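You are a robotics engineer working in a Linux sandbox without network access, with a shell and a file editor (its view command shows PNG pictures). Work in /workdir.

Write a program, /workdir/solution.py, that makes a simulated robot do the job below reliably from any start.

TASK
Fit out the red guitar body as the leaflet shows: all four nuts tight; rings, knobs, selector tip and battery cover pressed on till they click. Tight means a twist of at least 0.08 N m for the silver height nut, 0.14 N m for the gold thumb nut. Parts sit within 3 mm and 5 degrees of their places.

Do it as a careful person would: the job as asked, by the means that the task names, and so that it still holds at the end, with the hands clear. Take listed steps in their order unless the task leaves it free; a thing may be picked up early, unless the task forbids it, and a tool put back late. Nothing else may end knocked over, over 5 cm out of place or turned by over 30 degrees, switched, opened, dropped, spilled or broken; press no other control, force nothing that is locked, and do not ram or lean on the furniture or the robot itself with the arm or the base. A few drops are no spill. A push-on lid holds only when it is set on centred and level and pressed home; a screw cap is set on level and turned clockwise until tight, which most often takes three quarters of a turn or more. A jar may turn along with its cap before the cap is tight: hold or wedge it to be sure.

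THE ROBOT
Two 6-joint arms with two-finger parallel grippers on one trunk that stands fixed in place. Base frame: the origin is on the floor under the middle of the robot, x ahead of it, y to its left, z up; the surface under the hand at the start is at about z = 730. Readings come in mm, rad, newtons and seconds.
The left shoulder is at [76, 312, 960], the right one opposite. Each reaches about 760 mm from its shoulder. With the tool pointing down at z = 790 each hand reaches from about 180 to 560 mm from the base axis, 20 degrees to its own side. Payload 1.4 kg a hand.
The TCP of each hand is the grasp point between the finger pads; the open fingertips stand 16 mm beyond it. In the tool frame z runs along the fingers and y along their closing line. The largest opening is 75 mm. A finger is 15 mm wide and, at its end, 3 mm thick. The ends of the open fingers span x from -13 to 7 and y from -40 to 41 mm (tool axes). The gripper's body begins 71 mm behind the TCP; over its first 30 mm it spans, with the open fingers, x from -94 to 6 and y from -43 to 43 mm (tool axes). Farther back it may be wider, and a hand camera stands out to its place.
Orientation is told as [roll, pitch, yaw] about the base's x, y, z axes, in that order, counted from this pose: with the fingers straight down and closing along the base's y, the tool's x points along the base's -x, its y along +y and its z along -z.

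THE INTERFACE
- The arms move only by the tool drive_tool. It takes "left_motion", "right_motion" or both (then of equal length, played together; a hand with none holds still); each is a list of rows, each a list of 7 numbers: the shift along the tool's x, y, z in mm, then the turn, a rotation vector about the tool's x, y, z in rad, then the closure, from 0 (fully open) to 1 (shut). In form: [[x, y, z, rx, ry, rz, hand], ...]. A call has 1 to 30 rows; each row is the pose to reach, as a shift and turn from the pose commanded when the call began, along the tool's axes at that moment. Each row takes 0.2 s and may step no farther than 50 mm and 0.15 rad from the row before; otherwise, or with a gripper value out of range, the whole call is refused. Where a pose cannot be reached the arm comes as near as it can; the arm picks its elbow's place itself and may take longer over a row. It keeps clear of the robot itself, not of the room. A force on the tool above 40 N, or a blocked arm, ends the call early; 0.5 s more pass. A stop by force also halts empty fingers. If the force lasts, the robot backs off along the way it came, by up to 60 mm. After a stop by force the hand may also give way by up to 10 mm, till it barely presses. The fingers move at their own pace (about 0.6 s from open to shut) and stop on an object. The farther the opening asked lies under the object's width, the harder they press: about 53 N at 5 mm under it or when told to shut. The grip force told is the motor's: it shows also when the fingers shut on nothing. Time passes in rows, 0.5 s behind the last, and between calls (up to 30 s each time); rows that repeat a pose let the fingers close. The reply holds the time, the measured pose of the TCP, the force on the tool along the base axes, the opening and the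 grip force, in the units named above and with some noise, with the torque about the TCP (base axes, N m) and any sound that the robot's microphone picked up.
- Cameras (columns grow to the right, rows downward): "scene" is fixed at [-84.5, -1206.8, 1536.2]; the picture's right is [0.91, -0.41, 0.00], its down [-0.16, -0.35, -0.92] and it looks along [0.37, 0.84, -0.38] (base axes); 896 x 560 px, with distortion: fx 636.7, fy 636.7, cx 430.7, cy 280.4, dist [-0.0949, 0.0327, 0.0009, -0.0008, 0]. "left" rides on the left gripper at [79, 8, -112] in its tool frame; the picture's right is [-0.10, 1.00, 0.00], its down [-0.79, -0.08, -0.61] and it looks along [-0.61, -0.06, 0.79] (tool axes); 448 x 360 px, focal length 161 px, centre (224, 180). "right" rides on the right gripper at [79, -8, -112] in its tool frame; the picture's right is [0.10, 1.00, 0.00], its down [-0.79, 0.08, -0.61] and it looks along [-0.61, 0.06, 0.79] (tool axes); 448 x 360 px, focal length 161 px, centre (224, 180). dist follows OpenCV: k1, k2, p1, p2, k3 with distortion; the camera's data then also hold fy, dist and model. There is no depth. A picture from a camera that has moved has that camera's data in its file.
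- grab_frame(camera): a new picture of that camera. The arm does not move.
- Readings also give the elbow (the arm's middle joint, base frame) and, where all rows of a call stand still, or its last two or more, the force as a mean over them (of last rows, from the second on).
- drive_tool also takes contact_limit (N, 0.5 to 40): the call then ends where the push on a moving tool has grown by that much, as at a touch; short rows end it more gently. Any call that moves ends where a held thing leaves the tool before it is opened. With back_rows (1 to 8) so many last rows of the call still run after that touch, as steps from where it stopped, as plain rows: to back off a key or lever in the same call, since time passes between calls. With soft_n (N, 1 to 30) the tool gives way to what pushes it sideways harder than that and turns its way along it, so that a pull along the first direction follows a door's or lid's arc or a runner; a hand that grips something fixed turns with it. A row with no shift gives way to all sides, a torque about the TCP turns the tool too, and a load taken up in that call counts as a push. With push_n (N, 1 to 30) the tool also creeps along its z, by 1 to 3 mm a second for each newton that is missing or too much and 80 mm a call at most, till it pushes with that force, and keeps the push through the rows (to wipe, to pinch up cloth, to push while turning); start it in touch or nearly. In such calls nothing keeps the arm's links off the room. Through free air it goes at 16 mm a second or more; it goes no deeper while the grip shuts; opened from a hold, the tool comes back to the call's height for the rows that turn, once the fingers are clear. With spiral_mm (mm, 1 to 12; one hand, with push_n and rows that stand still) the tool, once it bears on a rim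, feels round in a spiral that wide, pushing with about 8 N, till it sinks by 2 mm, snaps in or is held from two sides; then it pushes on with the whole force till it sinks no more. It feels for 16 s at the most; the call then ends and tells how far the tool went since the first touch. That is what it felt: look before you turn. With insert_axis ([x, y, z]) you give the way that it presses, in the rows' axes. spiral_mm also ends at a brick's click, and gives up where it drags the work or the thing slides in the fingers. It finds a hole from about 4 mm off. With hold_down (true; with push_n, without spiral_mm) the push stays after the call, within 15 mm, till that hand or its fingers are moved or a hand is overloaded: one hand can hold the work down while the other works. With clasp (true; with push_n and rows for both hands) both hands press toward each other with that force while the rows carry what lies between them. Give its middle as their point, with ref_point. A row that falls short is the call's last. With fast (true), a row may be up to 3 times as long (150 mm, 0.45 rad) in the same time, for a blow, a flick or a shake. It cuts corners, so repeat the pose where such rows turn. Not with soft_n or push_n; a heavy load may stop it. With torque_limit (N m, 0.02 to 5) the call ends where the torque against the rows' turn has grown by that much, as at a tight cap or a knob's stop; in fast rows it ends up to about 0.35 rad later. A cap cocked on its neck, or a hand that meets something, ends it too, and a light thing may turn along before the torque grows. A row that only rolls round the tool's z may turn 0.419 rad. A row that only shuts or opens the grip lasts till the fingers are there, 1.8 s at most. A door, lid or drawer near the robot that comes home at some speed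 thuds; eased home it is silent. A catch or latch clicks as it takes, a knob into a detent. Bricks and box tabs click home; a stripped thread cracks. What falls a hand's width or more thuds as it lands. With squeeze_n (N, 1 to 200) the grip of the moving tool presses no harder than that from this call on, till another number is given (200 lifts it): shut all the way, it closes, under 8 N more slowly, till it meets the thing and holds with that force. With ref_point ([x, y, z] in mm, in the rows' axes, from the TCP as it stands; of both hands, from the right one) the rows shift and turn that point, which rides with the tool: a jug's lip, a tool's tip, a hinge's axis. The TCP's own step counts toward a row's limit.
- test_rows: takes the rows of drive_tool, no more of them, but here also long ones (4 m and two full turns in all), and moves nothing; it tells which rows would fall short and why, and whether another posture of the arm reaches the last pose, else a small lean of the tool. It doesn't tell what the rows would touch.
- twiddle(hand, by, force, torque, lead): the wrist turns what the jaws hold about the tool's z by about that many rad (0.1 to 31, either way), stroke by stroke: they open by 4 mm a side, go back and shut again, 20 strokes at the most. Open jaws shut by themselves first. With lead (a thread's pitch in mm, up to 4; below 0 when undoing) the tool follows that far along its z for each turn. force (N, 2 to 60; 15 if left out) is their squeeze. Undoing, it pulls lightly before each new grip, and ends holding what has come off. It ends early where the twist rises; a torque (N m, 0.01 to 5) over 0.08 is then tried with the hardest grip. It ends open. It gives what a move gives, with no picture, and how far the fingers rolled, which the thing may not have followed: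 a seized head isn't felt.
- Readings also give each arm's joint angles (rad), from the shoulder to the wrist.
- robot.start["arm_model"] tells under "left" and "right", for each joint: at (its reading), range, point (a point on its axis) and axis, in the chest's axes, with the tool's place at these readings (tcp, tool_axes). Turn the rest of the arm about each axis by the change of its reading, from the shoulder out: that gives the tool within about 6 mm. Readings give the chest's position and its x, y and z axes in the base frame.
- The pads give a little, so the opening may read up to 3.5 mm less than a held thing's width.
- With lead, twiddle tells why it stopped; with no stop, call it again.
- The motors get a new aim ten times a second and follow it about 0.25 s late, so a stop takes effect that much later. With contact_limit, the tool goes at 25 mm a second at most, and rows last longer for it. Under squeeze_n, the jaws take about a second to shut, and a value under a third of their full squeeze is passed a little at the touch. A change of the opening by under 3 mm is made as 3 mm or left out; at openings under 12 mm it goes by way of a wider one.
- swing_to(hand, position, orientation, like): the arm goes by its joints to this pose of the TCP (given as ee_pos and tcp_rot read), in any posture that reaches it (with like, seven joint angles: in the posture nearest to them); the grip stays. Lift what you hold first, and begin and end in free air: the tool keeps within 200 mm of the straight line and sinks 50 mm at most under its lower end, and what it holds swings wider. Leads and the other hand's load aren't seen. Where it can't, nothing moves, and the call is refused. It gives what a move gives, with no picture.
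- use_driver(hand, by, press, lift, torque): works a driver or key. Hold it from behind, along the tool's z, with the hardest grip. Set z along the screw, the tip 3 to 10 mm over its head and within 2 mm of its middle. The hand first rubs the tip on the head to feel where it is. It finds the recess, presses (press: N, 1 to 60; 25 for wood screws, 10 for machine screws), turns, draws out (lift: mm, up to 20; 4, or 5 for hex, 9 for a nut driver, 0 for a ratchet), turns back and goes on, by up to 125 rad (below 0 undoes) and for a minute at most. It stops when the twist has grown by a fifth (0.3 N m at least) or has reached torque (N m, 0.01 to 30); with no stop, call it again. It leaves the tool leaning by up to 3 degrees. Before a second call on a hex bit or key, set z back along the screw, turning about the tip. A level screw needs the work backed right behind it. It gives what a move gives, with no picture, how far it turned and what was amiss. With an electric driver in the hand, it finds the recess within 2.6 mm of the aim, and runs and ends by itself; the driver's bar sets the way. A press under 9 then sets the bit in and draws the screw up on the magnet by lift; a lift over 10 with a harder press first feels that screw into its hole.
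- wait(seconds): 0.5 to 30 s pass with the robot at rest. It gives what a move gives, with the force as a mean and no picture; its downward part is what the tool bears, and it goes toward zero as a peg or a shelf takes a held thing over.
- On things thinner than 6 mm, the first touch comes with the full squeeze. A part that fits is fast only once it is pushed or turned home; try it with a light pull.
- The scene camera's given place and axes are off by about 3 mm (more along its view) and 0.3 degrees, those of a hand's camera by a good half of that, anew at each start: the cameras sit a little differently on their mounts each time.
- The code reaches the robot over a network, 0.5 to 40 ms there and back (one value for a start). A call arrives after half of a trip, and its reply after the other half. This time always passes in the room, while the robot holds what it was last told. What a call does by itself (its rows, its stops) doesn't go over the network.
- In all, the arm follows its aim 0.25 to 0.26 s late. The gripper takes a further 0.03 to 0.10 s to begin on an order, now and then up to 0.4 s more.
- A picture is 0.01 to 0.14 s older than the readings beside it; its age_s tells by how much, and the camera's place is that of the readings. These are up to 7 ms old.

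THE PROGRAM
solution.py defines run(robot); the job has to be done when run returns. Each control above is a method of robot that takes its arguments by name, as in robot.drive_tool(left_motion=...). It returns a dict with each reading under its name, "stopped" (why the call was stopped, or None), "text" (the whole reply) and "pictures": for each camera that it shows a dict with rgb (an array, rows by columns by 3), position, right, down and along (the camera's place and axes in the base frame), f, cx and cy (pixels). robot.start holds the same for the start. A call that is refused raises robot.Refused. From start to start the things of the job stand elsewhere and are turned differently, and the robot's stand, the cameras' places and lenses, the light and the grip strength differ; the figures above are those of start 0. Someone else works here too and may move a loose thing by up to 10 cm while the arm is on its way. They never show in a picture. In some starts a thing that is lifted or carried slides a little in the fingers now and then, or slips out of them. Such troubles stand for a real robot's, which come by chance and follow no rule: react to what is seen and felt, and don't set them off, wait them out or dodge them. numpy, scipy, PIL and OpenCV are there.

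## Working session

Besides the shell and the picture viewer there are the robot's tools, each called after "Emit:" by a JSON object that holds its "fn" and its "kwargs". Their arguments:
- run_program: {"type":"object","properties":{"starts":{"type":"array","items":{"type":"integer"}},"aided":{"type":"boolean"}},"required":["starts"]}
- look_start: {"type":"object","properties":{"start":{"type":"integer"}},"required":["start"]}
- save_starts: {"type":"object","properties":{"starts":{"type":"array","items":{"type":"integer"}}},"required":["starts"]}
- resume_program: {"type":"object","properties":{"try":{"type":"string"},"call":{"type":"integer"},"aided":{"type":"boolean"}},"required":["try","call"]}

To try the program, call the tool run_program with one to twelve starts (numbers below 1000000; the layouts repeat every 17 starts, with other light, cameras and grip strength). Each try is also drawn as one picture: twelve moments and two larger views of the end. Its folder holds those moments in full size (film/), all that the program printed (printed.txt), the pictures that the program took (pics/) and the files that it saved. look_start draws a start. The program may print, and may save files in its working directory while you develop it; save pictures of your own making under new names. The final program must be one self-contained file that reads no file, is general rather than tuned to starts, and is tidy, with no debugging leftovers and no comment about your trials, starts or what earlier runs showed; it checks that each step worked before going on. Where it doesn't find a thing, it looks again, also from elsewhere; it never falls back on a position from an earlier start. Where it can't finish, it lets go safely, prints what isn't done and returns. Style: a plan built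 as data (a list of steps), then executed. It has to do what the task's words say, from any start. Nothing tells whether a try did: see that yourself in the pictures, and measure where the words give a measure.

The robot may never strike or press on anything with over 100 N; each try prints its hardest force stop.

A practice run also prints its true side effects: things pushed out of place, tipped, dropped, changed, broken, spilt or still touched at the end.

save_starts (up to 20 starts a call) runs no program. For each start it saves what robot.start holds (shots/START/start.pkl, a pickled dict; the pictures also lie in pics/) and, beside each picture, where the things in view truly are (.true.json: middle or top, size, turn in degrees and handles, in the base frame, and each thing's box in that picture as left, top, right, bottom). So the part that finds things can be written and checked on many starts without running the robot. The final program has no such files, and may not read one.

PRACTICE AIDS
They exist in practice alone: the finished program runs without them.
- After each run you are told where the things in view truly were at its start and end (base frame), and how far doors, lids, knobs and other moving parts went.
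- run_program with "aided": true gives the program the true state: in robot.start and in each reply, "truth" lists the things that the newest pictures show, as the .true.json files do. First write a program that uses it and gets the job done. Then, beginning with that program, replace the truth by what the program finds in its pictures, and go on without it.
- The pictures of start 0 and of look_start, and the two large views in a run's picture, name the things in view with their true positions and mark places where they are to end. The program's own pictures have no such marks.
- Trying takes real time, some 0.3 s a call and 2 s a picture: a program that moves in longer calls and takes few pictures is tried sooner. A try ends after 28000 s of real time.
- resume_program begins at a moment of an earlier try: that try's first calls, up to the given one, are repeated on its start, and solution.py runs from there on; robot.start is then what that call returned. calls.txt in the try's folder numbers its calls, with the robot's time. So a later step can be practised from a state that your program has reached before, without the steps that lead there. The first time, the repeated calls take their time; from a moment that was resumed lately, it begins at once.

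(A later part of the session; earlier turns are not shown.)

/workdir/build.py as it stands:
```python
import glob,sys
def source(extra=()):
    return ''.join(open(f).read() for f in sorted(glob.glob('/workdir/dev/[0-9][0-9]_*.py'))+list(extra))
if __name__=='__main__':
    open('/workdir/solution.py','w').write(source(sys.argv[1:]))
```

```bash
cd /workdir; ls runs | tail -40; ls data; df -h . | tail -1
```

```text
028_start91
028_start95
028_start97
028_start99
029_start119
029_start120
029_start121
029_start122
029_start124
029_start125
029_start126
029_start127
029_start128
029_start129
029_start130
029_start131
030_start119
030_start120
030_start121
030_start122
030_start124
030_start125
030_start126
030_start127
030_start128
030_start129
030_start130
030_start131
031_start137
031_start138
031_start139
031_start140
031_start143
031_start144
031_start145
031_start146
031_start149
031_start150
031_start151
031_start152
009_start0.pkl
010_start1.pkl
010_start10.pkl
010_start2.pkl
010_start3.pkl
010_start5.pkl
010_start6.pkl
010_start7.pkl
010_start8.pkl
017_start19.pkl
017_start20.pkl
017_start21.pkl
017_start25.pkl
017_start26.pkl
017_start27.pkl
017_start28.pkl
017_start29.pkl
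017_start30.pkl
017_start31.pkl
017_start32.pkl
017_start33.pkl
base_cases.pkl
ex2_030.pkl
ex_028_start101.pkl
ex_028_start109.pkl
ex_028_start111.pkl
ex_028_start85.pkl
ex_028_start86.pkl
ex_028_start87.pkl
ex_028_start88.pkl
ex_028_start90.pkl
ex_028_start91.pkl
ex_028_start95.pkl
ex_028_start97.pkl
ex_028_start99.pkl
gf_a.pkl
gf_b.pkl
net1.pkl
net1_30k.pkl
net2.pkl
net2_75k.pkl
net3.pkl
net34.pkl
net4.pkl
plate_cases.pkl
poses.pkl
set_009_start0.pkl
set_010_start1.pkl
set_010_start10.pkl
set_010_start2.pkl
set_010_start3.pkl
set_010_start5.pkl
set_010_start6.pkl
set_010_start7.pkl
set_010_start8.pkl
set_017_start19.pkl
set_017_start20.pkl
set_017_start21.pkl
set_017_start25.pkl
set_017_start26.pkl
set_017_start27.pkl
set_017_start28.pkl
set_017_start29.pkl
set_017_start30.pkl
set_017_start31.pkl
set_017_start32.pkl
set_017_start33.pkl
set_018_start43.pkl
set_018_start46.pkl
set_018_start48.pkl
set_018_start49.pkl
set_018_start50.pkl
set_021_start51.pkl
set_021_start63.pkl
set_023_start64.pkl
set_023_start71.pkl
set_023_start75.pkl
set_025_start92.pkl
set_025_start94.pkl
set_028_start101.pkl
set_028_start109.pkl
set_028_start111.pkl
set_028_start85.pkl
set_028_start86.pkl
set_028_start87.pkl
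set_028_start88.pkl
set_028_start90.pkl
set_028_start91.pkl
set_028_start95.pkl
set_028_start97.pkl
set_028_start99.pkl
w3.py
w34.py
w4.py
/dev/vda        252G   12G   70G  14% /
```

```bash
cd /workdir; cat label4.py; cat net.py; cat pack.py; cat label3.py
```

```text
"per-pixel labels for every picture of logged aided runs: label4.py RUN... -> data/set_RUN.pkl"
from label3 import *
SHIFT=frame([1.35,.9,0]); POSES=pickle.load(open('/workdir/data/poses.pkl','rb'))
for k in POSES:
    if k[0]==7 and 'knob' in k[1] and k[6]>80: POSES[k]=POSES[k]@frame(R=rot(np.pi*X))
def true_pose(t,L):
    "pose in the est. frame, and whether the lean's direction is known"
    T=SHIFT@pose_of(t,L); k=canon(POSES,key(L,t))
    if (t['tilt'] or 0)<4 or t['tilt']>176: return T,True
    if POSES.get(k) is not None: return frame(T[:3,3],POSES[k][:3,:3]),True
    return T,False
HOLES=np.zeros((300,400),np.uint8)
for sh in POCKETS.values(): cv2.fillPoly(HOLES,[(sh.edges[:,:2]+[200,150]).round().astype(np.int32)],1)
def render(v,parts,unsure):
    cls=np.zeros(v.size[::-1],np.uint8); up=cls.copy(); depth=np.full(cls.shape,np.inf)
    for kind,T in parts:
        c=cast(v,kind.shape,T)
        if c is None: continue
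        box,d,p=c
        for sh,S in [*v.screens[:2],(BODY,np.eye(4)),(SLAB,np.eye(4))]:
            _,e,hit=cast(v,sh,S,box)
            if sh is BODY: e=np.where(HOLES[np.clip(hit[...,1]+150,0,299).astype(int),np.clip(hit[...,0]+200,0,399).astype(int)]>0,np.inf,e)
            d=np.where(e<d-(0 if sh in FINGERS.values() else 1.5),np.inf,d)
        m=d<depth[box]; depth[box][m]=d[m]; cls[box][m]=ORDER.index(kind)+1
        cls[box][m&(cast(v,*v.screens[2],box)[1]<d)]=255
        z=abs(p[...,2])/kind.top if kind.two_sided else (p[...,2]-kind.bottom)/(kind.top-kind.bottom)
        up[box][m]=(np.clip(z,0,1)*255)[m]
    for kind,T in unsure:
        uv,d=v.project(T[:3,3]); r=np.linalg.norm(kind.corners,axis=1).max()*v.f/d*(1+.5*np.linalg.norm(uv-v.centre)/v.f)
        if d>15 and r<300 and abs(uv).max()<2000: cls[(cv2.circle(np.zeros_like(cls),tuple(uv.astype(int).tolist()),int(r+2),1,-1)>0)&(cls==0)]=255
    return cls,up
def label(run,every=1):
    L=int(run.split('start')[1])%17; d=readlog(run); G=geos(d); out=[]; kept=[]; last={}; width={}; low=0; pose={}; snaps=d.get('geos',[])
    pics=[e for e in d['log'] if e['call']=='grab_frame']
    for e in pics[::-1]:
        for name in NAMES:
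            ts=[t for t in things(e) if t['name']==name]
            last[name]=(ts+[t for t in last.get(name,[]) if all(np.linalg.norm(np.subtract(t['centre'],u['centre']))>8 for u in ts)])[:COUNT[NAMES[name]]]
    for at,e in enumerate(d['log']):
        while snaps and (snaps[0][0]<at or at==0):
            if at: snaps=snaps[1:]
            if snaps:
                for side in G: G[side].__dict__.update(snaps[0][1][side])
            if not at: break
        for side in G:
            if 'reply' in e and side+'_width' in e['reply']: width[side]=e['reply'][side+'_width']; pose[side]=read_pose(e['reply'],side)
        if e['call']!='grab_frame' or e['args']['camera'] not in G: continue
        side=e['args']['camera']; g=G[side]; pic=picture(e); parts=[]; unsure=[]
        q=g.chain.inverse(pose[side]); T=g.tool(q)
        for name,kind in NAMES.items():
            ts=[t for t in things(e) if t['name']==name]
            last[name]=(ts+[t for t in last[name] if all(np.linalg.norm(np.subtract(t['centre'],u['centre']))>8 for u in ts)])[:COUNT[kind]]
            for i,t in enumerate(last[name]):
                P,known=true_pose(t,L)
                (parts if known and i<len(ts) else unsure).append((kind,P))
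        if any(np.linalg.norm(twist_to(T,K)*[1,1,1,80,80,80])<14 for K in kept[-4:]): continue
        v=View(pic,T@g.mount,[(sh,T@l) for sh,l in hand_pieces(width.get(side,75))]); v.tool=T; own=list(v.screens)
        model=[(s,np.eye(4)) for s in (*POCKETS.values(),BOARD_EDGE)]+[(k.shape,P) for k,P in parts if P[2,3]<-15 and P[2,2]>.998]
        v.screens+=[(k.shape,P) for k,P in parts+unsure if P[2,3]>=-15]
        r=fit([v],model,np.eye(4),g.doubt(q,0)+spread(1,.002),(5,3,2)); v.screens=own
        if r.score<.42: low+=1; continue
        v.move(inv(r.pose)); kept.append(T)
        for i,(kind,P) in enumerate(parts):
            if np.linalg.norm(P[:3,3]-v.eye)<220:
                f=fit([v],kind.shape,P,spread(.5,[.02,.02,.01]),(3,2),screens=[(BODY,np.eye(4))]+[(k.shape,Q) for k,Q in parts if Q is not P and np.linalg.norm(Q[:3,3]-P[:3,3])<60])
                if f.score>.5: parts[i]=(kind,f.pose)
        cls,up=render(v,parts,unsure)
        uv=[v.project(P[:3,3])[0] for kind,P in parts if v.shows(P[None,:3,3],-3)[0]]
        out.append(dict(png=e['reply']['pictures'][side]['rgb'],lab=cv2.imencode('.png',np.dstack([cls,up,up*0]))[1],spots=np.array(uv).reshape(-1,2),parts=[(k.name,P) for k,P in parts],camera=v.pose,tool=v.tool,width=width.get(side,75),f=pic['f'],cx=pic['cx'],cy=pic['cy'],n=e['n']))
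    pickle.dump(out[::every],open('data/set_'+run.split('/')[-1]+'.pkl','wb')); print(run[5:],len(out),'low',low,end='; ',flush=True)
if __name__=='__main__':
    for run in sys.argv[1:]: label(run,int(os.environ.get('EVERY',1)))
"a small U-shaped net in numpy, and its training: net.py OUT steps [init] [holdout]"
import os; os.environ['OMP_NUM_THREADS']=os.environ['OPENBLAS_NUM_THREADS']='1'
import numpy as np, cv2, pickle, glob, sys, time, gc
from scipy.linalg.blas import sgemm
cv2.setNumThreads(1)
WIDTHS=(20,32,40,40); NC=14; f4=np.float32
def shapes():
    a,b,c,d=WIDTHS
    return [(9,12,a),(9,a,a), (1,4*a,b),(9,b,b),(9,b,b), (1,4*b,c),(9,c,c),(9,c,c), (1,4*c,d),(9,d,d), (1,d,c),(1,c,b),(9,b,b),(1,b,a),(9,a,a),(1,a,NC+1)]
def init(rng):
    P=[]
    for i,(k,m,n) in enumerate(shapes()):
        g=.35 if (k==9 and i>0) or i in(10,11,13,15) else 1
        P+=[(rng.standard_normal((k,m,n))*g*(2/(k*m))**.5).astype(f4),np.zeros(n,f4)]
    P[-1][0]=3; return P
def s2d(x):
    N,H,W,C=x.shape; return x.reshape(N,H//2,2,W//2,2,C).transpose(0,1,3,2,4,5).reshape(N,H//2,W//2,4*C)
def d2s(x):
    N,H,W,C=x.shape; return x.reshape(N,H,W,2,2,C//4).transpose(0,1,3,2,4,5).reshape(N,2*H,2*W,C//4)
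def pad(x):
    N,H,W,C=x.shape; o=np.zeros((N,H+2,W+2,C),f4); o[:,1:-1,1:-1]=x; return o
class Tape:
    def __init__(s,P): s.P,s.G,s.i=P,[None]*len(P),0
    def conv(s,x,relu=True):
        i=s.i; s.i+=2; W,b=s.P[i:i+2]; N,H,Wd,C=x.shape; n=W.shape[2]
        if len(W)==1:
            xf=x.reshape(-1,C); y=(xf@W[0]).reshape(N,H,Wd,n); y+=b
        else:
            xf=pad(x).reshape(-1,C); o=np.zeros((len(xf),n),f4); m=Wd+3; M=len(xf)-2*m; offs=[r*(Wd+2)+c for r in range(3) for c in range(3)]
            for k,off in enumerate(offs): sgemm(1.,W[k].T,xf[off:off+M].T,1.,o[m:m+M].T,overwrite_c=1)
            y=o.reshape(N,H+2,Wd+2,n)[:,1:-1,1:-1]+b
        if relu: np.maximum(y,0,out=y)
        def back(g):
            if relu: g=g*(y>0)
            gf=g.reshape(-1,n); s.G[i+1]=np.ones(len(gf),f4)@gf
            if len(W)==1: s.G[i]=(xf.T@gf)[None]; return (gf@W[0].T).reshape(x.shape)
            gp=pad(g).reshape(-1,n)[m:m+M]; s.G[i]=np.stack([xf[off:off+M].T@gp for off in offs])
            if i==0: return None
            dx=np.zeros_like(xf)
            for k,off in enumerate(offs): sgemm(1.,W[k].T,gp.T,1.,dx[off:off+M].T,trans_a=1,overwrite_c=1)
            return dx.reshape(N,H+2,Wd+2,C)[:,1:-1,1:-1]
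        return y,back
    def run(s,x):
        backs=[]; skips=[]; sg={}
        def res(x):
            y,b=s.conv(x); backs.append(lambda g:g+b(g)); return x+y
        for level,n in enumerate((1,2,2,1)):
            x,b=s.conv(s2d(x)); backs.append((lambda g,b=b,level=level:d2s(b(g))+sg[level-1]) if level else b)
            for _ in range(n): x=res(x)
            skips.append(x)
        for level,n in ((2,0),(1,1),(0,1)):
            y,b=s.conv(x,False); N,H,W,C=y.shape
            x=(skips[level].reshape(N,H,2,W,2,C)+y[:,:,None,:,None]).reshape(N,2*H,2*W,C)
            def up(g,b=b,level=level,sh=(N,H,2,W,2,C)):
                sg[level]=g; g=g.reshape(sh); return b(g[:,:,0,:,0]+g[:,:,0,:,1]+g[:,:,1,:,0]+g[:,:,1,:,1])
            backs.append(up)
            for _ in range(n): x=res(x)
        y,b=s.conv(x,False); backs.append(b); s.backs=backs; return y
    def backward(s,g):
        for b in s.backs[::-1]: g=b(g)
        s.backs=None; return s.G
def prep(rgb): return np.sqrt(rgb.astype(f4)/255)*4-2.4
def predict(P,rgb):
    T=Tape(P); y=T.run(prep(cv2.copyMakeBorder(rgb,0,-rgb.shape[0]%16,0,0,cv2.BORDER_REPLICATE))[None])[0,:rgb.shape[0]//2]; T.backs=None
    e=np.exp(y[...,:NC]-y[...,:NC].max(-1,keepdims=True)); return e/e.sum(-1,keepdims=True),y[...,NC]
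def load(files):
    D=[]
    for f in files:
        for s in pickle.load(open(f,'rb')): D.append(dict(png=cv2.imencode('.jpg',cv2.imdecode(s['png'],1),[cv2.IMWRITE_JPEG_QUALITY,97,cv2.IMWRITE_JPEG_SAMPLING_FACTOR,cv2.IMWRITE_JPEG_SAMPLING_FACTOR_444])[1],lab=s['lab'],spots=s['spots'],hard=[],w=s.get('weight',1.)))
    return D
S=80
def crops(rng,s,n):
    im=cv2.imdecode(s['png'],1); lab=cv2.imdecode(s['lab'],1); out=[]
    for _ in range(n):
        u=rng.random()
        c=s['hard'][rng.integers(len(s['hard']))]+rng.normal(0,8,2) if u<.2 and len(s['hard']) else s['spots'][rng.integers(len(s['spots']))]+rng.normal(0,14,2) if u<.8 and len(s['spots']) else rng.random(2)*[448,360]
        a=rng.uniform(0,2*np.pi) if rng.random()<.5 else rng.normal(0,.3); k=np.exp(rng.uniform(-.35,.3)); A=k*np.array([[np.cos(a),-np.sin(a)],[np.sin(a),np.cos(a)]])@(np.eye(2)+rng.normal(0,.05,(2,2)))*[rng.choice([-1,1]),1]
        t=c-A@np.array([(S-1)/2]*2)
        x=cv2.warpAffine(im,np.c_[A,t],(S,S),flags=cv2.INTER_CUBIC|cv2.WARP_INVERSE_MAP,borderMode=cv2.BORDER_REPLICATE).astype(f4)/255
        y=cv2.warpAffine(lab,np.c_[2*A,t+A@[.5,.5]],(S//2,S//2),flags=cv2.INTER_NEAREST|cv2.WARP_INVERSE_MAP,borderValue=(255,0,0))
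        if rng.random()<.4: x=cv2.GaussianBlur(x,(0,0),rng.uniform(.4,1.1))
        elif rng.random()<.3: x=x+rng.uniform(0,1)*(x-cv2.GaussianBlur(x,(0,0),1))
        g=x.mean(-1,keepdims=True); x=np.clip(g+(x-g)*f4(np.exp(rng.normal(0,.12))),0,1)**f4(np.exp(rng.normal(0,.12)))*np.exp(rng.normal(0,.17)+rng.normal(0,.05,3)).astype(f4)
        x=x+rng.standard_normal(x.shape,f4)*f4(rng.uniform(0,.015))
        out.append((prep(np.clip(x,0,1)*255),y))
    return out
def score(P,D,mine=False):
    I=np.zeros(NC); U=np.zeros(NC)
    for s in D:
        p,h=predict(P,cv2.imdecode(s['png'],1)); lab=cv2.imdecode(s['lab'],1)[::2,::2,0]; c=p.argmax(-1); ok=lab<255
        gc.collect(0)
        I+=np.bincount(lab[ok&(c==lab)],minlength=NC); U+=np.bincount(lab[ok],minlength=NC)+np.bincount(c[ok&(c!=lab)],minlength=NC)
        if mine: s['hard']=np.argwhere(cv2.erode((ok&(c!=lab)).astype(np.uint8),np.ones((2,2))))[:,::-1]*2.
    return (I/np.maximum(U,1)).round(2)
if __name__=='__main__':
    out,steps=sys.argv[1],int(sys.argv[2]); rng=np.random.default_rng(); files=sorted(glob.glob('data/set_*'))
    P=pickle.load(open(sys.argv[3],'rb')) if len(sys.argv)>3 and sys.argv[3]!='-' else init(rng); held=sys.argv[4].split(',') if len(sys.argv)>4 else []
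    V=load([f for f in files if any(h in f for h in held)]); D=load([f for f in files if not any(h in f for h in held)]); w=np.array([s['w'] for s in D]); w/=w.sum()
    M=[0*p for p in P]; Q=[0*p for p in P]; t0=time.time(); run=0; pool=[]; peak=float(os.environ.get('LR',2.5e-3))
    for it in range(1,steps+1):
        if len(pool)<200:
            for i in rng.choice(len(D),40,p=w): pool+=crops(rng,D[i],6)
            pool=[pool[i] for i in rng.permutation(len(pool))]
        B,pool=pool[:16],pool[16:]; x=np.stack([b[0] for b in B]); lab=np.stack([b[1] for b in B]); c=lab[...,0]; ok=c<255; fg=ok&(c>0)
        T=Tape(P); y=T.run(x); z=y[...,:NC]; e=np.exp(z-z.max(-1,keepdims=True)); p=e/(e@np.ones(NC,f4))[...,None]
        hot=np.eye(256,NC,dtype=f4)[c]; wt=(ok+fg*.5).astype(f4)/c.size; g=np.empty_like(y); g[...,:NC]=(p-hot)*wt[...,None]
        d=y[...,NC]-lab[...,1]/f4(255); g[...,NC]=np.clip(d*8,-1,1)*fg*(1/c.size)
        run=.995*run+.005*float((-np.log((p*hot).sum(-1)+1e-6)*wt).sum()); G=T.backward(g)
        n=sum(float((a*a).sum()) for a in G)**.5; k=f4(min(1,.5/n)); lr=peak*min(it/500,1)*(.01+.99*.5*(1+np.cos(np.pi*it/steps)))
        for a,m,q,gr in zip(P,M,Q,G):
            gr=gr*k; m*=.9; m+=.1*gr; q*=.99; q+=.01*gr*gr; a*=f4(1-lr*.02); a-=f4(lr*(1-.99**it)**.5/(1-.9**it))*m/(np.sqrt(q)+1e-8)
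        if it%50==0: gc.collect()
        if it%5000==0 or it in(100,1000,steps):
            if it>=5000: score(P,[D[i] for i in rng.permutation(len(D))[:600]],True)
            print(it,'%.0fs loss %.4f up %.3f'%(time.time()-t0,run,np.abs(d[fg]).mean()),score(P,V[::2]) if V else '',flush=True); pickle.dump(P,open(out,'wb'))
"pack.py NET.pkl -> dev/95_weights.py"
import pickle,sys,numpy as np,zlib,base64,textwrap
P=pickle.load(open(sys.argv[1],'rb')); out=b''
for W,b in zip(P[::2],P[1::2]):
    scale=(np.abs(W).max((0,1))/63+1e-6).astype('<f2')
    out+=scale.tobytes()+b.astype('<f2').tobytes()+np.clip((W/scale.astype(np.float32)).round(),-127,127).astype(np.int8).tobytes()
t=base64.b85encode(zlib.compress(out,9)).decode()
open('/workdir/dev/95_weights.py','w').write('\n\n# For each layer of the net: scales and biases (float16), then weights (int8); packed.\nNET_WEIGHTS = """\n'+'\n'.join(t[i:i+120] for i in range(0,len(t),120))+'\n"""\n')
print(len(t))
"per-pixel labels -> data/set_RUN.pkl"
from label2 import *
ORDER=[TAILPIECE,HEIGHT_NUT,BRIDGE,THUMB_NUT,SILVER_PICKUP,BLACK_PICKUP,RING,BATTERY,SELECTOR,PLATE,COVER,TIP,KNOB]
COUNT={k:2 if k in (HEIGHT_NUT,THUMB_NUT,RING,KNOB) else 1 for k in ORDER}
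SLAB=Shape().prism(BOARD,-48,-36,weight=0)
def cast(v,shape,T,box=None):
    "depth and local point of the first hit for the pixels of a box"
    uv,d=v.project(apply(T,shape.corners()))
    if box is None:
        if d.max()<15: return None
        lo=np.clip(np.floor(uv.min(0)),0,v.size).astype(int); hi=np.clip(np.ceil(uv.max(0))+1,0,v.size).astype(int)
        if (hi<=lo).any() or d.min()<2: return None
        box=(slice(lo[1],hi[1]),slice(lo[0],hi[0]))
    yy,xx=np.mgrid[box]; B=inv(T); r=v.rays(np.stack([xx,yy],-1))@B[:3,:3].T; e=apply(B,v.eye); best=np.full(xx.shape,np.inf)
    for s in shape.solids:
        a=s.planes[:,:3]@e+s.planes[:,3]; b=r@s.planes[:,:3].T; t=-a/np.where(abs(b)<1e-9,1e-9,b)
        en=np.where(b<0,t,0).max(-1); le=np.where(b>=0,t,1e9).min(-1); best=np.where((le>en)&(en>5),np.minimum(best,en),best)
    return box,best,e+r*np.where(np.isfinite(best),best,0)[...,None]
def render(v,parts,unsure):
    cls=np.zeros(v.size[::-1],np.uint8); up=cls.copy(); depth=np.full(cls.shape,np.inf)
    for kind,T in parts:
        c=cast(v,kind.shape,T)
        if c is None: continue
        box,d,p=c
        for sh,S in [*v.screens[:2],(BODY,np.eye(4)),(SLAB,np.eye(4))]:
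            d=np.where(cast(v,sh,S,box)[1]<d-(0 if sh in FINGERS.values() else 4),np.inf,d)
        m=d<depth[box]; depth[box][m]=d[m]; cls[box][m]=ORDER.index(kind)+1
        cls[box][m&(cast(v,*v.screens[2],box)[1]<d)]=255
        z=abs(p[...,2])/kind.top if kind.two_sided else (p[...,2]-kind.bottom)/(kind.top-kind.bottom)
        up[box][m]=(np.clip(z,0,1)*255)[m]
    for kind,T in unsure:
        uv,d=v.project(apply(T,kind.corners))
        if d.min()>15:
            m=cv2.dilate(cv2.fillConvexPoly(np.zeros_like(cls),cv2.convexHull(uv.astype(np.int32)),1),np.ones((7,7),np.uint8))>0; cls[m&(cls==0)]=255
    return cls,up
if __name__=='__main__':
    poses=pickle.load(open('data/poses.pkl','rb'))
    for k in poses:
        if k[0]==7 and 'knob' in k[1] and k[6]>80: poses[k]=poses[k]@frame(R=rot(np.pi*X))
    for f in sys.argv[1:]:
        d=pickle.load(open(f,'rb')); L=d['L']; out=[]; mine=[k for k in poses if k[0]==L]
        ever={canon(poses,key(L,t)) for s in d['shots'] for t in s['things']}
        for s in d['shots']:
            if s['score']<.42: continue
            v=view_of(s); now={canon(poses,key(L,t)) for t in s['things']}; parts=[]; unsure=[]
            for name,kind in NAMES.items():
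                a=[k for k in now if k[1]==name]; b=[k for k in mine if k[1]==name]; c=[k for k in ever if k[1]==name]
                sure=a if len(a)>=COUNT[kind] else b if len(b)<=COUNT[kind] else a
                parts+=[(kind,poses[k]) for k in sure]
                if len(sure)<COUNT[kind]: unsure+=[(kind,poses[k]) for k in b if k not in sure]
            cls,up=render(v,parts,unsure)
            uv=[v.project(T[:3,3])[0] for kind,T in parts if v.shows(T[None,:3,3],-3)[0]]
            out.append(dict(png=s['pic']['rgb'],lab=cv2.imencode('.png',np.dstack([cls,up,up*0]))[1],spots=np.array(uv).reshape(-1,2),parts=[(k.name,T) for k,T in parts],camera=s['camera'],tool=s['tool'],width=s['width'],f=s['pic']['f'],cx=s['pic']['cx'],cy=s['pic']['cy']))
        pickle.dump(out,open(f.replace('data/','data/set_'),'wb')); print(f,len(out),end='; ',flush=True)
```

```bash
cd /workdir; cat lib.py rl.py; du -sh data/set_* | head -50 | awk '{printf "%s %s; ", $1, $2}'; free -g; nproc; cat tmp/ex2.py tmp/e5.py
```

```text
import build,pickle,inspect,time,glob,sys
exec(compile(build.source(),'<lib>','exec'))
from tools import montage
from scipy.spatial import cKDTree
np.set_printoptions(suppress=True,precision=2,linewidth=200)
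def campose(pic): return frame(pic['position'],rot(rotvec(np.c_[pic['right'],pic['down'],pic['along']])))
def defaults(f): return {k:v.default for k,v in inspect.signature(f).parameters.items() if isinstance(v.default,float)}
def aspieces(p): return [(p,np.eye(4))] if isinstance(p,Shape) else p
def refine(make,params,groups,its=4,sd=2.,reach=2,verbose=True,fixed=()):
    "groups: dicts views,pose,cov,prior,screens,arg"
    P=dict(params); keys=[k for k in P if k not in fixed]
    for it in range(its):
        A=np.eye(len(keys))/sd**2; b=np.array([(params[k]-P[k]) for k in keys])/sd**2; sc=[]; cache={}
        for g in groups:
            arg=g.get('arg',())
            if arg not in cache:
                base=aspieces(make(*arg,**P)); pts=lambda pc:np.vstack([apply(T,s.edges[:,:3]) for s,T in pc]); p0=pts(base); D=[]
                for k in keys:
                    p1=pts(aspieces(make(*arg,**{**P,k:P[k]+.01}))); d=(p1[cKDTree(p1).query(p0)[1]]-p0)/.01; d[np.linalg.norm(d,axis=1)>6]=0; D.append(d)
                cache[arg]=(base,cKDTree(p0),np.stack(D,-1))
            base,tree,D=cache[arg]
            r=fit(g['views'],base,g['pose'],g['cov'],(3,2),g['prior'],g.get('screens',())); g['pose']=r.pose; g['score']=r.score; sc.append(r.score)
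            ev=[e for e in (edge_evidence(v,base,r.pose,reach,g.get('screens',())) for v in g['views']) if e is not None]
            if not ev or r.score<g.get('least',.15): continue
            pt,sl,w,off,st=(np.concatenate(x) for x in zip(*ev))
            J=np.einsum('ni,nik->nk',sl[:,:3]@r.pose[:3,:3],D[tree.query(apply(inv(r.pose),pt))[1]])
            m=st*np.exp(-.5*(off/(.5*reach))**2); sh=m/(m.sum(1,keepdims=True)+.1); W=w*sh.sum(1); y=w*(sh*off).sum(1)
            S=np.linalg.inv(g['cov']); App=sl.T@(sl*W[:,None])+S; Apk=sl.T@(J*W[:,None]); bp=sl.T@y+S@twist_to(r.pose,g['prior'])
            K=np.linalg.solve(App,Apk); A+=J.T@(J*W[:,None])-Apk.T@K; b+=J.T@y-K.T@bp
        d=np.linalg.solve(A,b)
        for k,x in zip(keys,d): P[k]+=float(x)
    if verbose: print('score %.3f'%np.mean(sc),', '.join('%s=%.1f'%(k,P[k]) for k in keys),'| last step %.2f'%np.abs(d).max())
    return P
def draw(view,pieces,T,im=None,s=3,col=(0,255,0),screens=()):
    if im is None: im=cv2.resize(view.rgb[...,::-1],None,fx=s,fy=s,interpolation=cv2.INTER_CUBIC)
    for sh,L in aspieces(pieces):
        e=sh.seen_from(apply(inv(T@L),view.eye)); p=apply(T@L,e[:,:3]); p=p[view.shows(p,2,screens)]
        for u in (view.project(p)[0]+.5)*s-.5: cv2.circle(im,(int(u[0]*16),int(u[1]*16)),10,col,-1,cv2.LINE_AA,4)
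    return im
def cut(im,view,p,r,s=3,out=None):
    u=(view.project(np.array(p,float))[0]+.5)*s
    o=cv2.getRectSubPix(im,(int(2*r*s),)*2,(float(u[0]),float(u[1])))[::-1,::-1].copy()
    return cv2.resize(o,(out,out),interpolation=cv2.INTER_AREA) if out else o
say=note=lambda *a,**k:None
extra=reading=lambda *a:''
"read run logs"
from lib import *
def readlog(path):
    f=open(path+'/log.pkl','rb'); D=pickle.load(f)
    if 'log' in D: return D
    D['log']=[]
    while True:
        try: e=pickle.load(f)
        except (EOFError,pickle.UnpicklingError): return D
        if e['call']=='geo': D['geo']=e['geo']; D.setdefault('geos',[]).append((len(D['log']),e['geo']))
        else: D['log'].append(e)
def picture(e):
    p=dict(next(iter(e['reply']['pictures'].values()))); p['rgb']=cv2.imdecode(p['rgb'],1); return p
def geos(d):
    G={}
    for side,old in d['geo'].items():
        g=Geometry(d['start'],side); g.__dict__.update(old); G[side]=g
    return G
def pose_at(G,e,side): return G[side].tool(G[side].chain.inverse(read_pose(e['reply'],side)))
15M data/set_009_start0.pkl; 12M data/set_010_start1.pkl; 3.6M data/set_010_start10.pkl; 13M data/set_010_start2.pkl; 3.4M data/set_010_start3.pkl; 15M data/set_010_start5.pkl; 11M data/set_010_start6.pkl; 15M data/set_010_start7.pkl; 3.6M data/set_010_start8.pkl; 16M data/set_017_start19.pkl; 16M data/set_017_start20.pkl; 15M data/set_017_start21.pkl; 17M data/set_017_start25.pkl; 14M data/set_017_start26.pkl; 16M data/set_017_start27.pkl; 17M data/set_017_start28.pkl; 16M data/set_017_start29.pkl; 17M data/set_017_start30.pkl; 15M data/set_017_start31.pkl; 15M data/set_017_start32.pkl; 15M data/set_017_start33.pkl; 12M data/set_018_start43.pkl; 25M data/set_018_start46.pkl; 18M data/set_018_start48.pkl; 20M data/set_018_start49.pkl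; 15M data/set_018_start50.pkl; 73M data/set_021_start51.pkl; 45M data/set_021_start63.pkl; 45M data/set_023_start64.pkl; 48M data/set_023_start71.pkl; 78M data/set_023_start75.pkl; 9.2M data/set_025_start92.pkl; 11M data/set_025_start94.pkl; 27M data/set_028_start101.pkl; 56M data/set_028_start109.pkl; 24M data/set_028_start111.pkl; 37M data/set_028_start85.pkl; 77M data/set_028_start86.pkl; 43M data/set_028_start87.pkl; 38M data/set_028_start88.pkl; 32M data/set_028_start90.pkl; 49M data/set_028_start91.pkl; 28M data/set_028_start95.pkl; 38M data/set_028_start97.pkl; 18M data/set_028_start99.pkl;                total        used        free      shared  buff/cache   available
Mem:               3           0           3           0           0           3
Swap:              0           0           0
2
"ex2.py RUN : gather the examine cases of a run -> data/ex2_RUN.pkl ; cases() yields them"
from rl import *
import collections,os
NAMES = {'black guitar pickup': 'black pickup', 'silver guitar pickup': 'silver pickup', 'silver guitar bridge': 'bridge', 'gold tailpiece': 'tailpiece', 'silver control plate': 'control plate', 'pickup selector': 'selector', 'blue preamp battery': 'battery', 'cream pickup ring': 'ring', 'silver height nut': 'height nut', 'gold thumb nut': 'thumb nut', 'black control knob': 'knob', 'orange selector tip': 'selector tip', 'black battery cover': 'battery cover'}
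KN={k.name:k for k in KINDS}
def gather(run):
    out=[];P={}
    for path in sorted(glob.glob(f'/workdir/runs/{run}_start*')):
        d=readlog(path); name=path.split('/')[-1]; b=d['geo']['left']['body']
        B=frame([1.35,.9,0])@inv(frame([467+50*round((b[0,3]-467)/50),42+50*round((b[1,3]-42)/50),778],rot(-np.pi/2*Z)))
        pics={};width={}
        for e in d['log']:
            for s in ('left','right'):
                if 'reply' in e and s+'_width' in e['reply']: width[s]=e['reply'][s+'_width']
            if e['call']=='grab_frame': pics[e['n']]=(e,width[e['args']['camera']])
            if e.get('tag')=='examine':
                ts=[(apply(B,t['centre']),t) for t in pics[e['views'][-1][0]][0]['reply'].get('truth') or [] if NAMES.get(t['name'])==e['kind']]
                p,t=min(ts,key=lambda a:np.linalg.norm(a[0]-e['spot'])) if ts else (None,None)
                for n,_,_ in e['views']: P[name,n]=(next(iter(pics[n][0]['reply']['pictures'].values())),pics[n][1])
                out.append(dict(run=name,kind=e['kind'],spot=e['spot'],pose=e['pose'],shown=e['shown'],views=e['views'],parts=e['parts'],true=p,t=t))
    pickle.dump((out,P),open(f'/workdir/data/ex2_{run}.pkl','wb')); print(run,len(out))
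def cases(run,kinds=None):
    out,P=pickle.load(open(f'/workdir/data/ex2_{run}.pkl','rb')); cache={}
    for c in out:
        if kinds and c['kind'] not in kinds: continue
        vs=[]
        for n,pose,tool in c['views']:
            key=(c['run'],n)
            if key not in cache:
                if len(cache)>12: cache.pop(next(iter(cache)))
                p=dict(P[key][0]); p['rgb']=cv2.imdecode(p['rgb'],1)
                v=View(p,pose,[(s,tool@l) for s,l in hand_pieces(P[key][1])]); v.tool=tool; v.n=n; cache[key]=v
            vs.append(cache[key])
        c=dict(c); c['vs']=vs; c['K']=KN[c['kind']]; c['others']=[Part(KN[n],p,fitted=True) for n,p in c['parts']]
        yield c
def err(c,pose):
    T=np.degrees(angle(pose[:3,2],Z)); t=c['t'].get('tilt') or 0
    return np.linalg.norm(pose[:3,3]-c['true']),min(abs(T-t),abs(180-T-t) if 'nut' in c['kind'] or c['K'] is BATTERY else 999),T,t
def bad(c,e): return e[0]>3.3 or e[1]*c['K'].radius/57>3
if __name__=='__main__':
    for run in sys.argv[1:]:
        gather(run); n=collections.Counter(); nb=collections.Counter()
        for c in cases(run):
            if c['true'] is None: print(c['run'],c['kind'],'no truth',c['shown']); continue
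            e=err(c,c['pose']); n[c['kind']]+=1
            if bad(c,e) or not c['shown']: nb[c['kind']]+=1; print(c['run'][4:],[v.n for v in c['vs']],c['kind'],c['true'].round(0),'T',e[3],'err %.1f T%.0f'%(e[0],e[2]),'' if c['shown'] else 'not shown')
        print({k:(n[k],nb[k]) for k in n})
"e5.py WEIGHTS RUN : locate anew, all kinds"
import sys; sys.path.insert(0,'/workdir/tmp')
from ex2 import *
import lib
exec(open(sys.argv[1]).read(),lib.__dict__)
seen=collections.Counter(); R=collections.defaultdict(list)
for c in cases(sys.argv[2],[k.replace('_',' ') for k in sys.argv[3:]]):
    if c['true'] is None or np.linalg.norm(c['true']-c['spot'])>25: continue
    if c['run']=='030_start129': c['true']=np.r_[c['pose'][:2,3],c['true'][2]]
    key=(c['run'],c['kind'],tuple((c['true']/6).round()),len(c['vs'])>1); seen[key]+=1
    if seen[key]>1: continue
    kind=c['K']; pose=locate(kind,c['vs'],Ground(c['others']),c['spot']); b=err(c,pose)
    like=np.array([Likeness(kind,[v],pose[:3,3]).of(pose) for v in c['vs']]); edges=np.array([fit([v], kind.shape, pose, spread(0.5, 0.01), (2,)).score for v in c['vs']])
    shown=((like > max(0.15, 0.3 * like.max())) | (edges > 0.5)).all() and (like + 2 * np.maximum(edges - 0.6, 0)).max() > 0.15
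    R[kind.name].append((bad(c,b),not shown,min(b[0],4),like.min()))
    if bad(c,b) or not shown: print(c['run'][9:],[v.n for v in c['vs']],c['kind'],'T',b[3],'err %.1f T%.0f'%(b[0],b[2]),like.round(2),edges.round(2),'' if shown else 'not shown')
for k,r in R.items(): r=np.array(r); print(k,len(r),int(r[:,0].sum()),int(r[:,1].sum()),r[:,2:].mean(0))
```

```bash
cd /workdir; cat tmp/pl4.py; cat tmp/bs3.py; cat label2.py | head -40; cat tmp/sub.py; cat tmp/ov.py
```

```text
from rl import *
C=pickle.load(open('data/plate_cases.pkl','rb'))
V=[View(c['pic'],c['view'],[(sh,c['tool']@l) for sh,l in hand_pieces(c['width'])]) for c in C]
def shape(a,b,ra,rb,w,sx,top):
    A=rectangle(2*a,w,corner=ra); B=rectangle(2*b,w,corner=min(rb,w/2-.01))
    s=Shape().prism(np.vstack([A[A[:,0]<0],B[B[:,0]>0]]),-2,top)
    for x in (-sx,sx):
        s.lathe((8.5,-16.5),(10,-15),(10,-2),x=x,weight=0).lathe((5.3,1.3),(5.3,3),x=x,weight=0)
        s.lathe((2.7,1.3),(2.7,13.6),(1,16.5),x=x,weight=1.5)
    return s.rounded(-.1)
cov=spread([2,1.5,.5],[.005,.005,.02])
def best(v,s,pose): return max((fit([v],s,frame([x,0,0])@pose,cov,(3,2,2),screens=FIXTURES) for x in (-2,2)),key=lambda r:r.found)
def val(p):
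    s=shape(*p); return np.mean([best(v,s,c['pose']).score for v,c in zip(V,C)])
print('old',val([46,46,9,9,30,27.6,1.3]))
p=np.array([48,48,6,15,30,27.6,1.3]); cur=val(p); print(cur)
for it,st in enumerate((1,1,.5)):
    for i,h in enumerate((.8,.8,2,2,.5,.4,.6)):
        for sg in (1,-1):
            q=p.copy(); q[i]+=sg*h*st; x=val(q)
            if x>cur: p,cur=q,x; break
    print(p,cur)
s=shape(*p)
print([ '%.2f'%(best(v,s,c['pose']).score-best(v,s,c['pose']@frame(R=rot(np.pi*Z))).score) for v,c in zip(V,C)])
from rl import *
C=pickle.load(open('data/base_cases.pkl','rb'))
def mk(c):
    v=View(c['pic'],c['view'],[(sh,c['tool']@l) for sh,l in hand_pieces(c['width'])]+[(KNOB.shape,c['load'])]); v.tool=c['tool']; return v
ims=[]
for c in C:
    if c['stored'] is None: continue
    v=mk(c); home=c['stored']; cov=spread([1.3,1.3,.5],[.004,.004,.02]); 
    aim=1 if c['load'][0,3]>home[0,3] else -1
    scr=[(KNOB.shape,frame(home[:3,3]*[1,1,0]+[-aim*SHAFT_X,0,15]))]*(c['knob']==2)
    R=[fit([v],PLATE.shape,frame([x,0,0])@home,cov,(3,2,2),screens=scr) for x in (0,-3,3,-6,6)]
    val=[r.found*np.exp(-.5*((r.pose[0,3]-home[0,3])/25)**2) for r in R]; b=R[int(np.argmax(val))]
    if abs(b.pose[0,3]-c['pose'][0,3])>1.2:
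        print(c['run'],c['n'],c['knob'],'old %.1f'%(c['pose'][0,3]-home[0,3]),' '.join('%.1f:%.0f/%.2f'%(r.pose[0,3]-home[0,3],r.found,r.score) for r in R))
        im=cv2.resize(v.rgb[...,::-1],None,fx=5,fy=5,interpolation=cv2.INTER_CUBIC)
        if len(ims)<20: ims.append(cut(draw(v,PLATE.shape,b.pose,im.copy(),5),v,b.pose[:3,3],70,5,300))
montage(ims,5,'tmp/a.png')
"full poses of all parts in the labelled pictures -> data/poses.pkl"
from label import *
def load_all(): return {f:pickle.load(open(f,'rb')) for f in sorted(glob.glob('/workdir/data/0*.pkl'))}
def view_of(s):
    p=dict(s['pic']); p['rgb']=cv2.imdecode(p['rgb'],1)
    v=View(p,s['camera'],[(sh,s['tool']@l) for sh,l in hand_pieces(s['width'])]); v.tool=s['tool']; return v
def key(L,t): return (L,t['name'],*np.round(t['centre']).astype(int).tolist(),int(t['yaw']),int(t['tilt'] or 0))
def canon(keys,k):
    for o in keys:
        if o[:2]==k[:2] and np.abs(np.subtract(o[2:5],k[2:5])).max()<=2 and abs(o[6]-k[6])<4: return o
    return k
if __name__=='__main__':
    groups={}
    for f,d in load_all().items():
        for s in d['shots']:
            for t in s['things']:
                k=canon(groups,key(d['L'],t)); groups.setdefault(k,(t,[]))[1].append(s)
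    poses={}; ims=[]
    for k,(t,ss) in sorted(groups.items()):
        L=k[0]; kind=NAMES[k[1]]; P=pose_of(t,L)
        if k[6]>=3 and k[6]<178:
            ss=sorted([s for s in ss if s['score']>.45],key=lambda s:np.linalg.norm(s['camera'][:3,3]-P[:3,3]))[:14]; vs=[view_of(s) for s in ss]; vs=[v for v in vs if v.shows(P[None,:3,3],15)[0]][:5]
            if not vs: poses[k]=None; continue
            rs=[fit(vs,kind.shape,pose_of(t,L,phi),spread(.7,.08),(3,2)) for phi in np.arange(24)*np.pi/12]
            r=max(rs,key=lambda r:r.score); P=r.pose
            other=max([o.score for o in rs if o.pose[:2,2]@P[:2,2]<0],default=0)
            if k[6]>20:
              for v in vs[:2]:
                im=draw(v,kind.shape,P,s=4); u=(v.project(P[:3,3]+P[:3,2]*kind.top)[0]+.5)*4; cv2.circle(im,tuple(u.astype(int).tolist()),4,(255,0,255),-1)
                c=cut(im,v,P[:3,3],(max(kind.radius,kind.top)+8)*161/v.project(P[:3,3])[1],4,150); cv2.putText(c,'%d T%d %.2f/%.2f'%(L,k[6],r.score,other),(2,12),0,.42,(0,255,255),1); ims.append(c)
        poses[k]=P
    pickle.dump(poses,open('data/poses.pkl','wb')); montage(ims,10,'tmp/a.png'); print(len(poses),len(ims),[k for k,v in poses.items() if v is None])
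def sub(f,*pairs):
    f='/workdir/'+f; s=open(f).read()
    for a,b in zip(pairs[::2],pairs[1::2]):
        assert s.count(a)==1,(f,a,s.count(a)); s=s.replace(a,b)
    open(f,'w').write(s)
def between(f,a,b,new):
    f='/workdir/'+f; s=open(f).read(); assert s.count(a)==1,(f,a,s.count(a)); i=s.index(a); j=s.index(b,i) if b else len(s)
    open(f,'w').write(s[:i]+new+s[j:])
"overview of a run: per step duration, dabs, picks, troubles"
import sys,glob,re
for d in sorted(glob.glob(f'/workdir/runs/{sys.argv[1]}_start*'),key=lambda s:int(s.split('start')[1])):
    L=open(d+'/say.txt').read().split('\n'); out=[]; cur=None; n=int(d.split('start')[1])
    for l in L:
        m=re.match(r'^(\S.*) t (\d+) call (\d+) real (\d+)',l)
        if m:
            if cur: out.append('%s %d%s%s%s%s'%(cur['k'],int(m[2])-cur['t'],' p%d'%cur['p'] if cur['p']!=1 else '',' d%d'%cur['d'] if cur['d']>2 else '',' k%d'%cur['k2'] if cur['k2'] else '',cur['x']))
            cur=dict(k=m[1].split()[-1][:3],t=int(m[2]),p=0,d=0,k2=0,x=''); real=m[4]
        elif cur:
            cur['p']+=l.startswith('  width'); cur['d']+=l.startswith('  dab'); cur['k2']+=l.startswith('  poke')
            for key,s in(('  TROUBLE','T'),('  FAILED','!!'),('  BUG','BUG'),('  searching','S'),('  slide','Z'),('  lost','X')):
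                if l.startswith(key): cur['x']+=s
    print(n,'L%d'%(n%17),'real',real,'|','; '.join(out))
```

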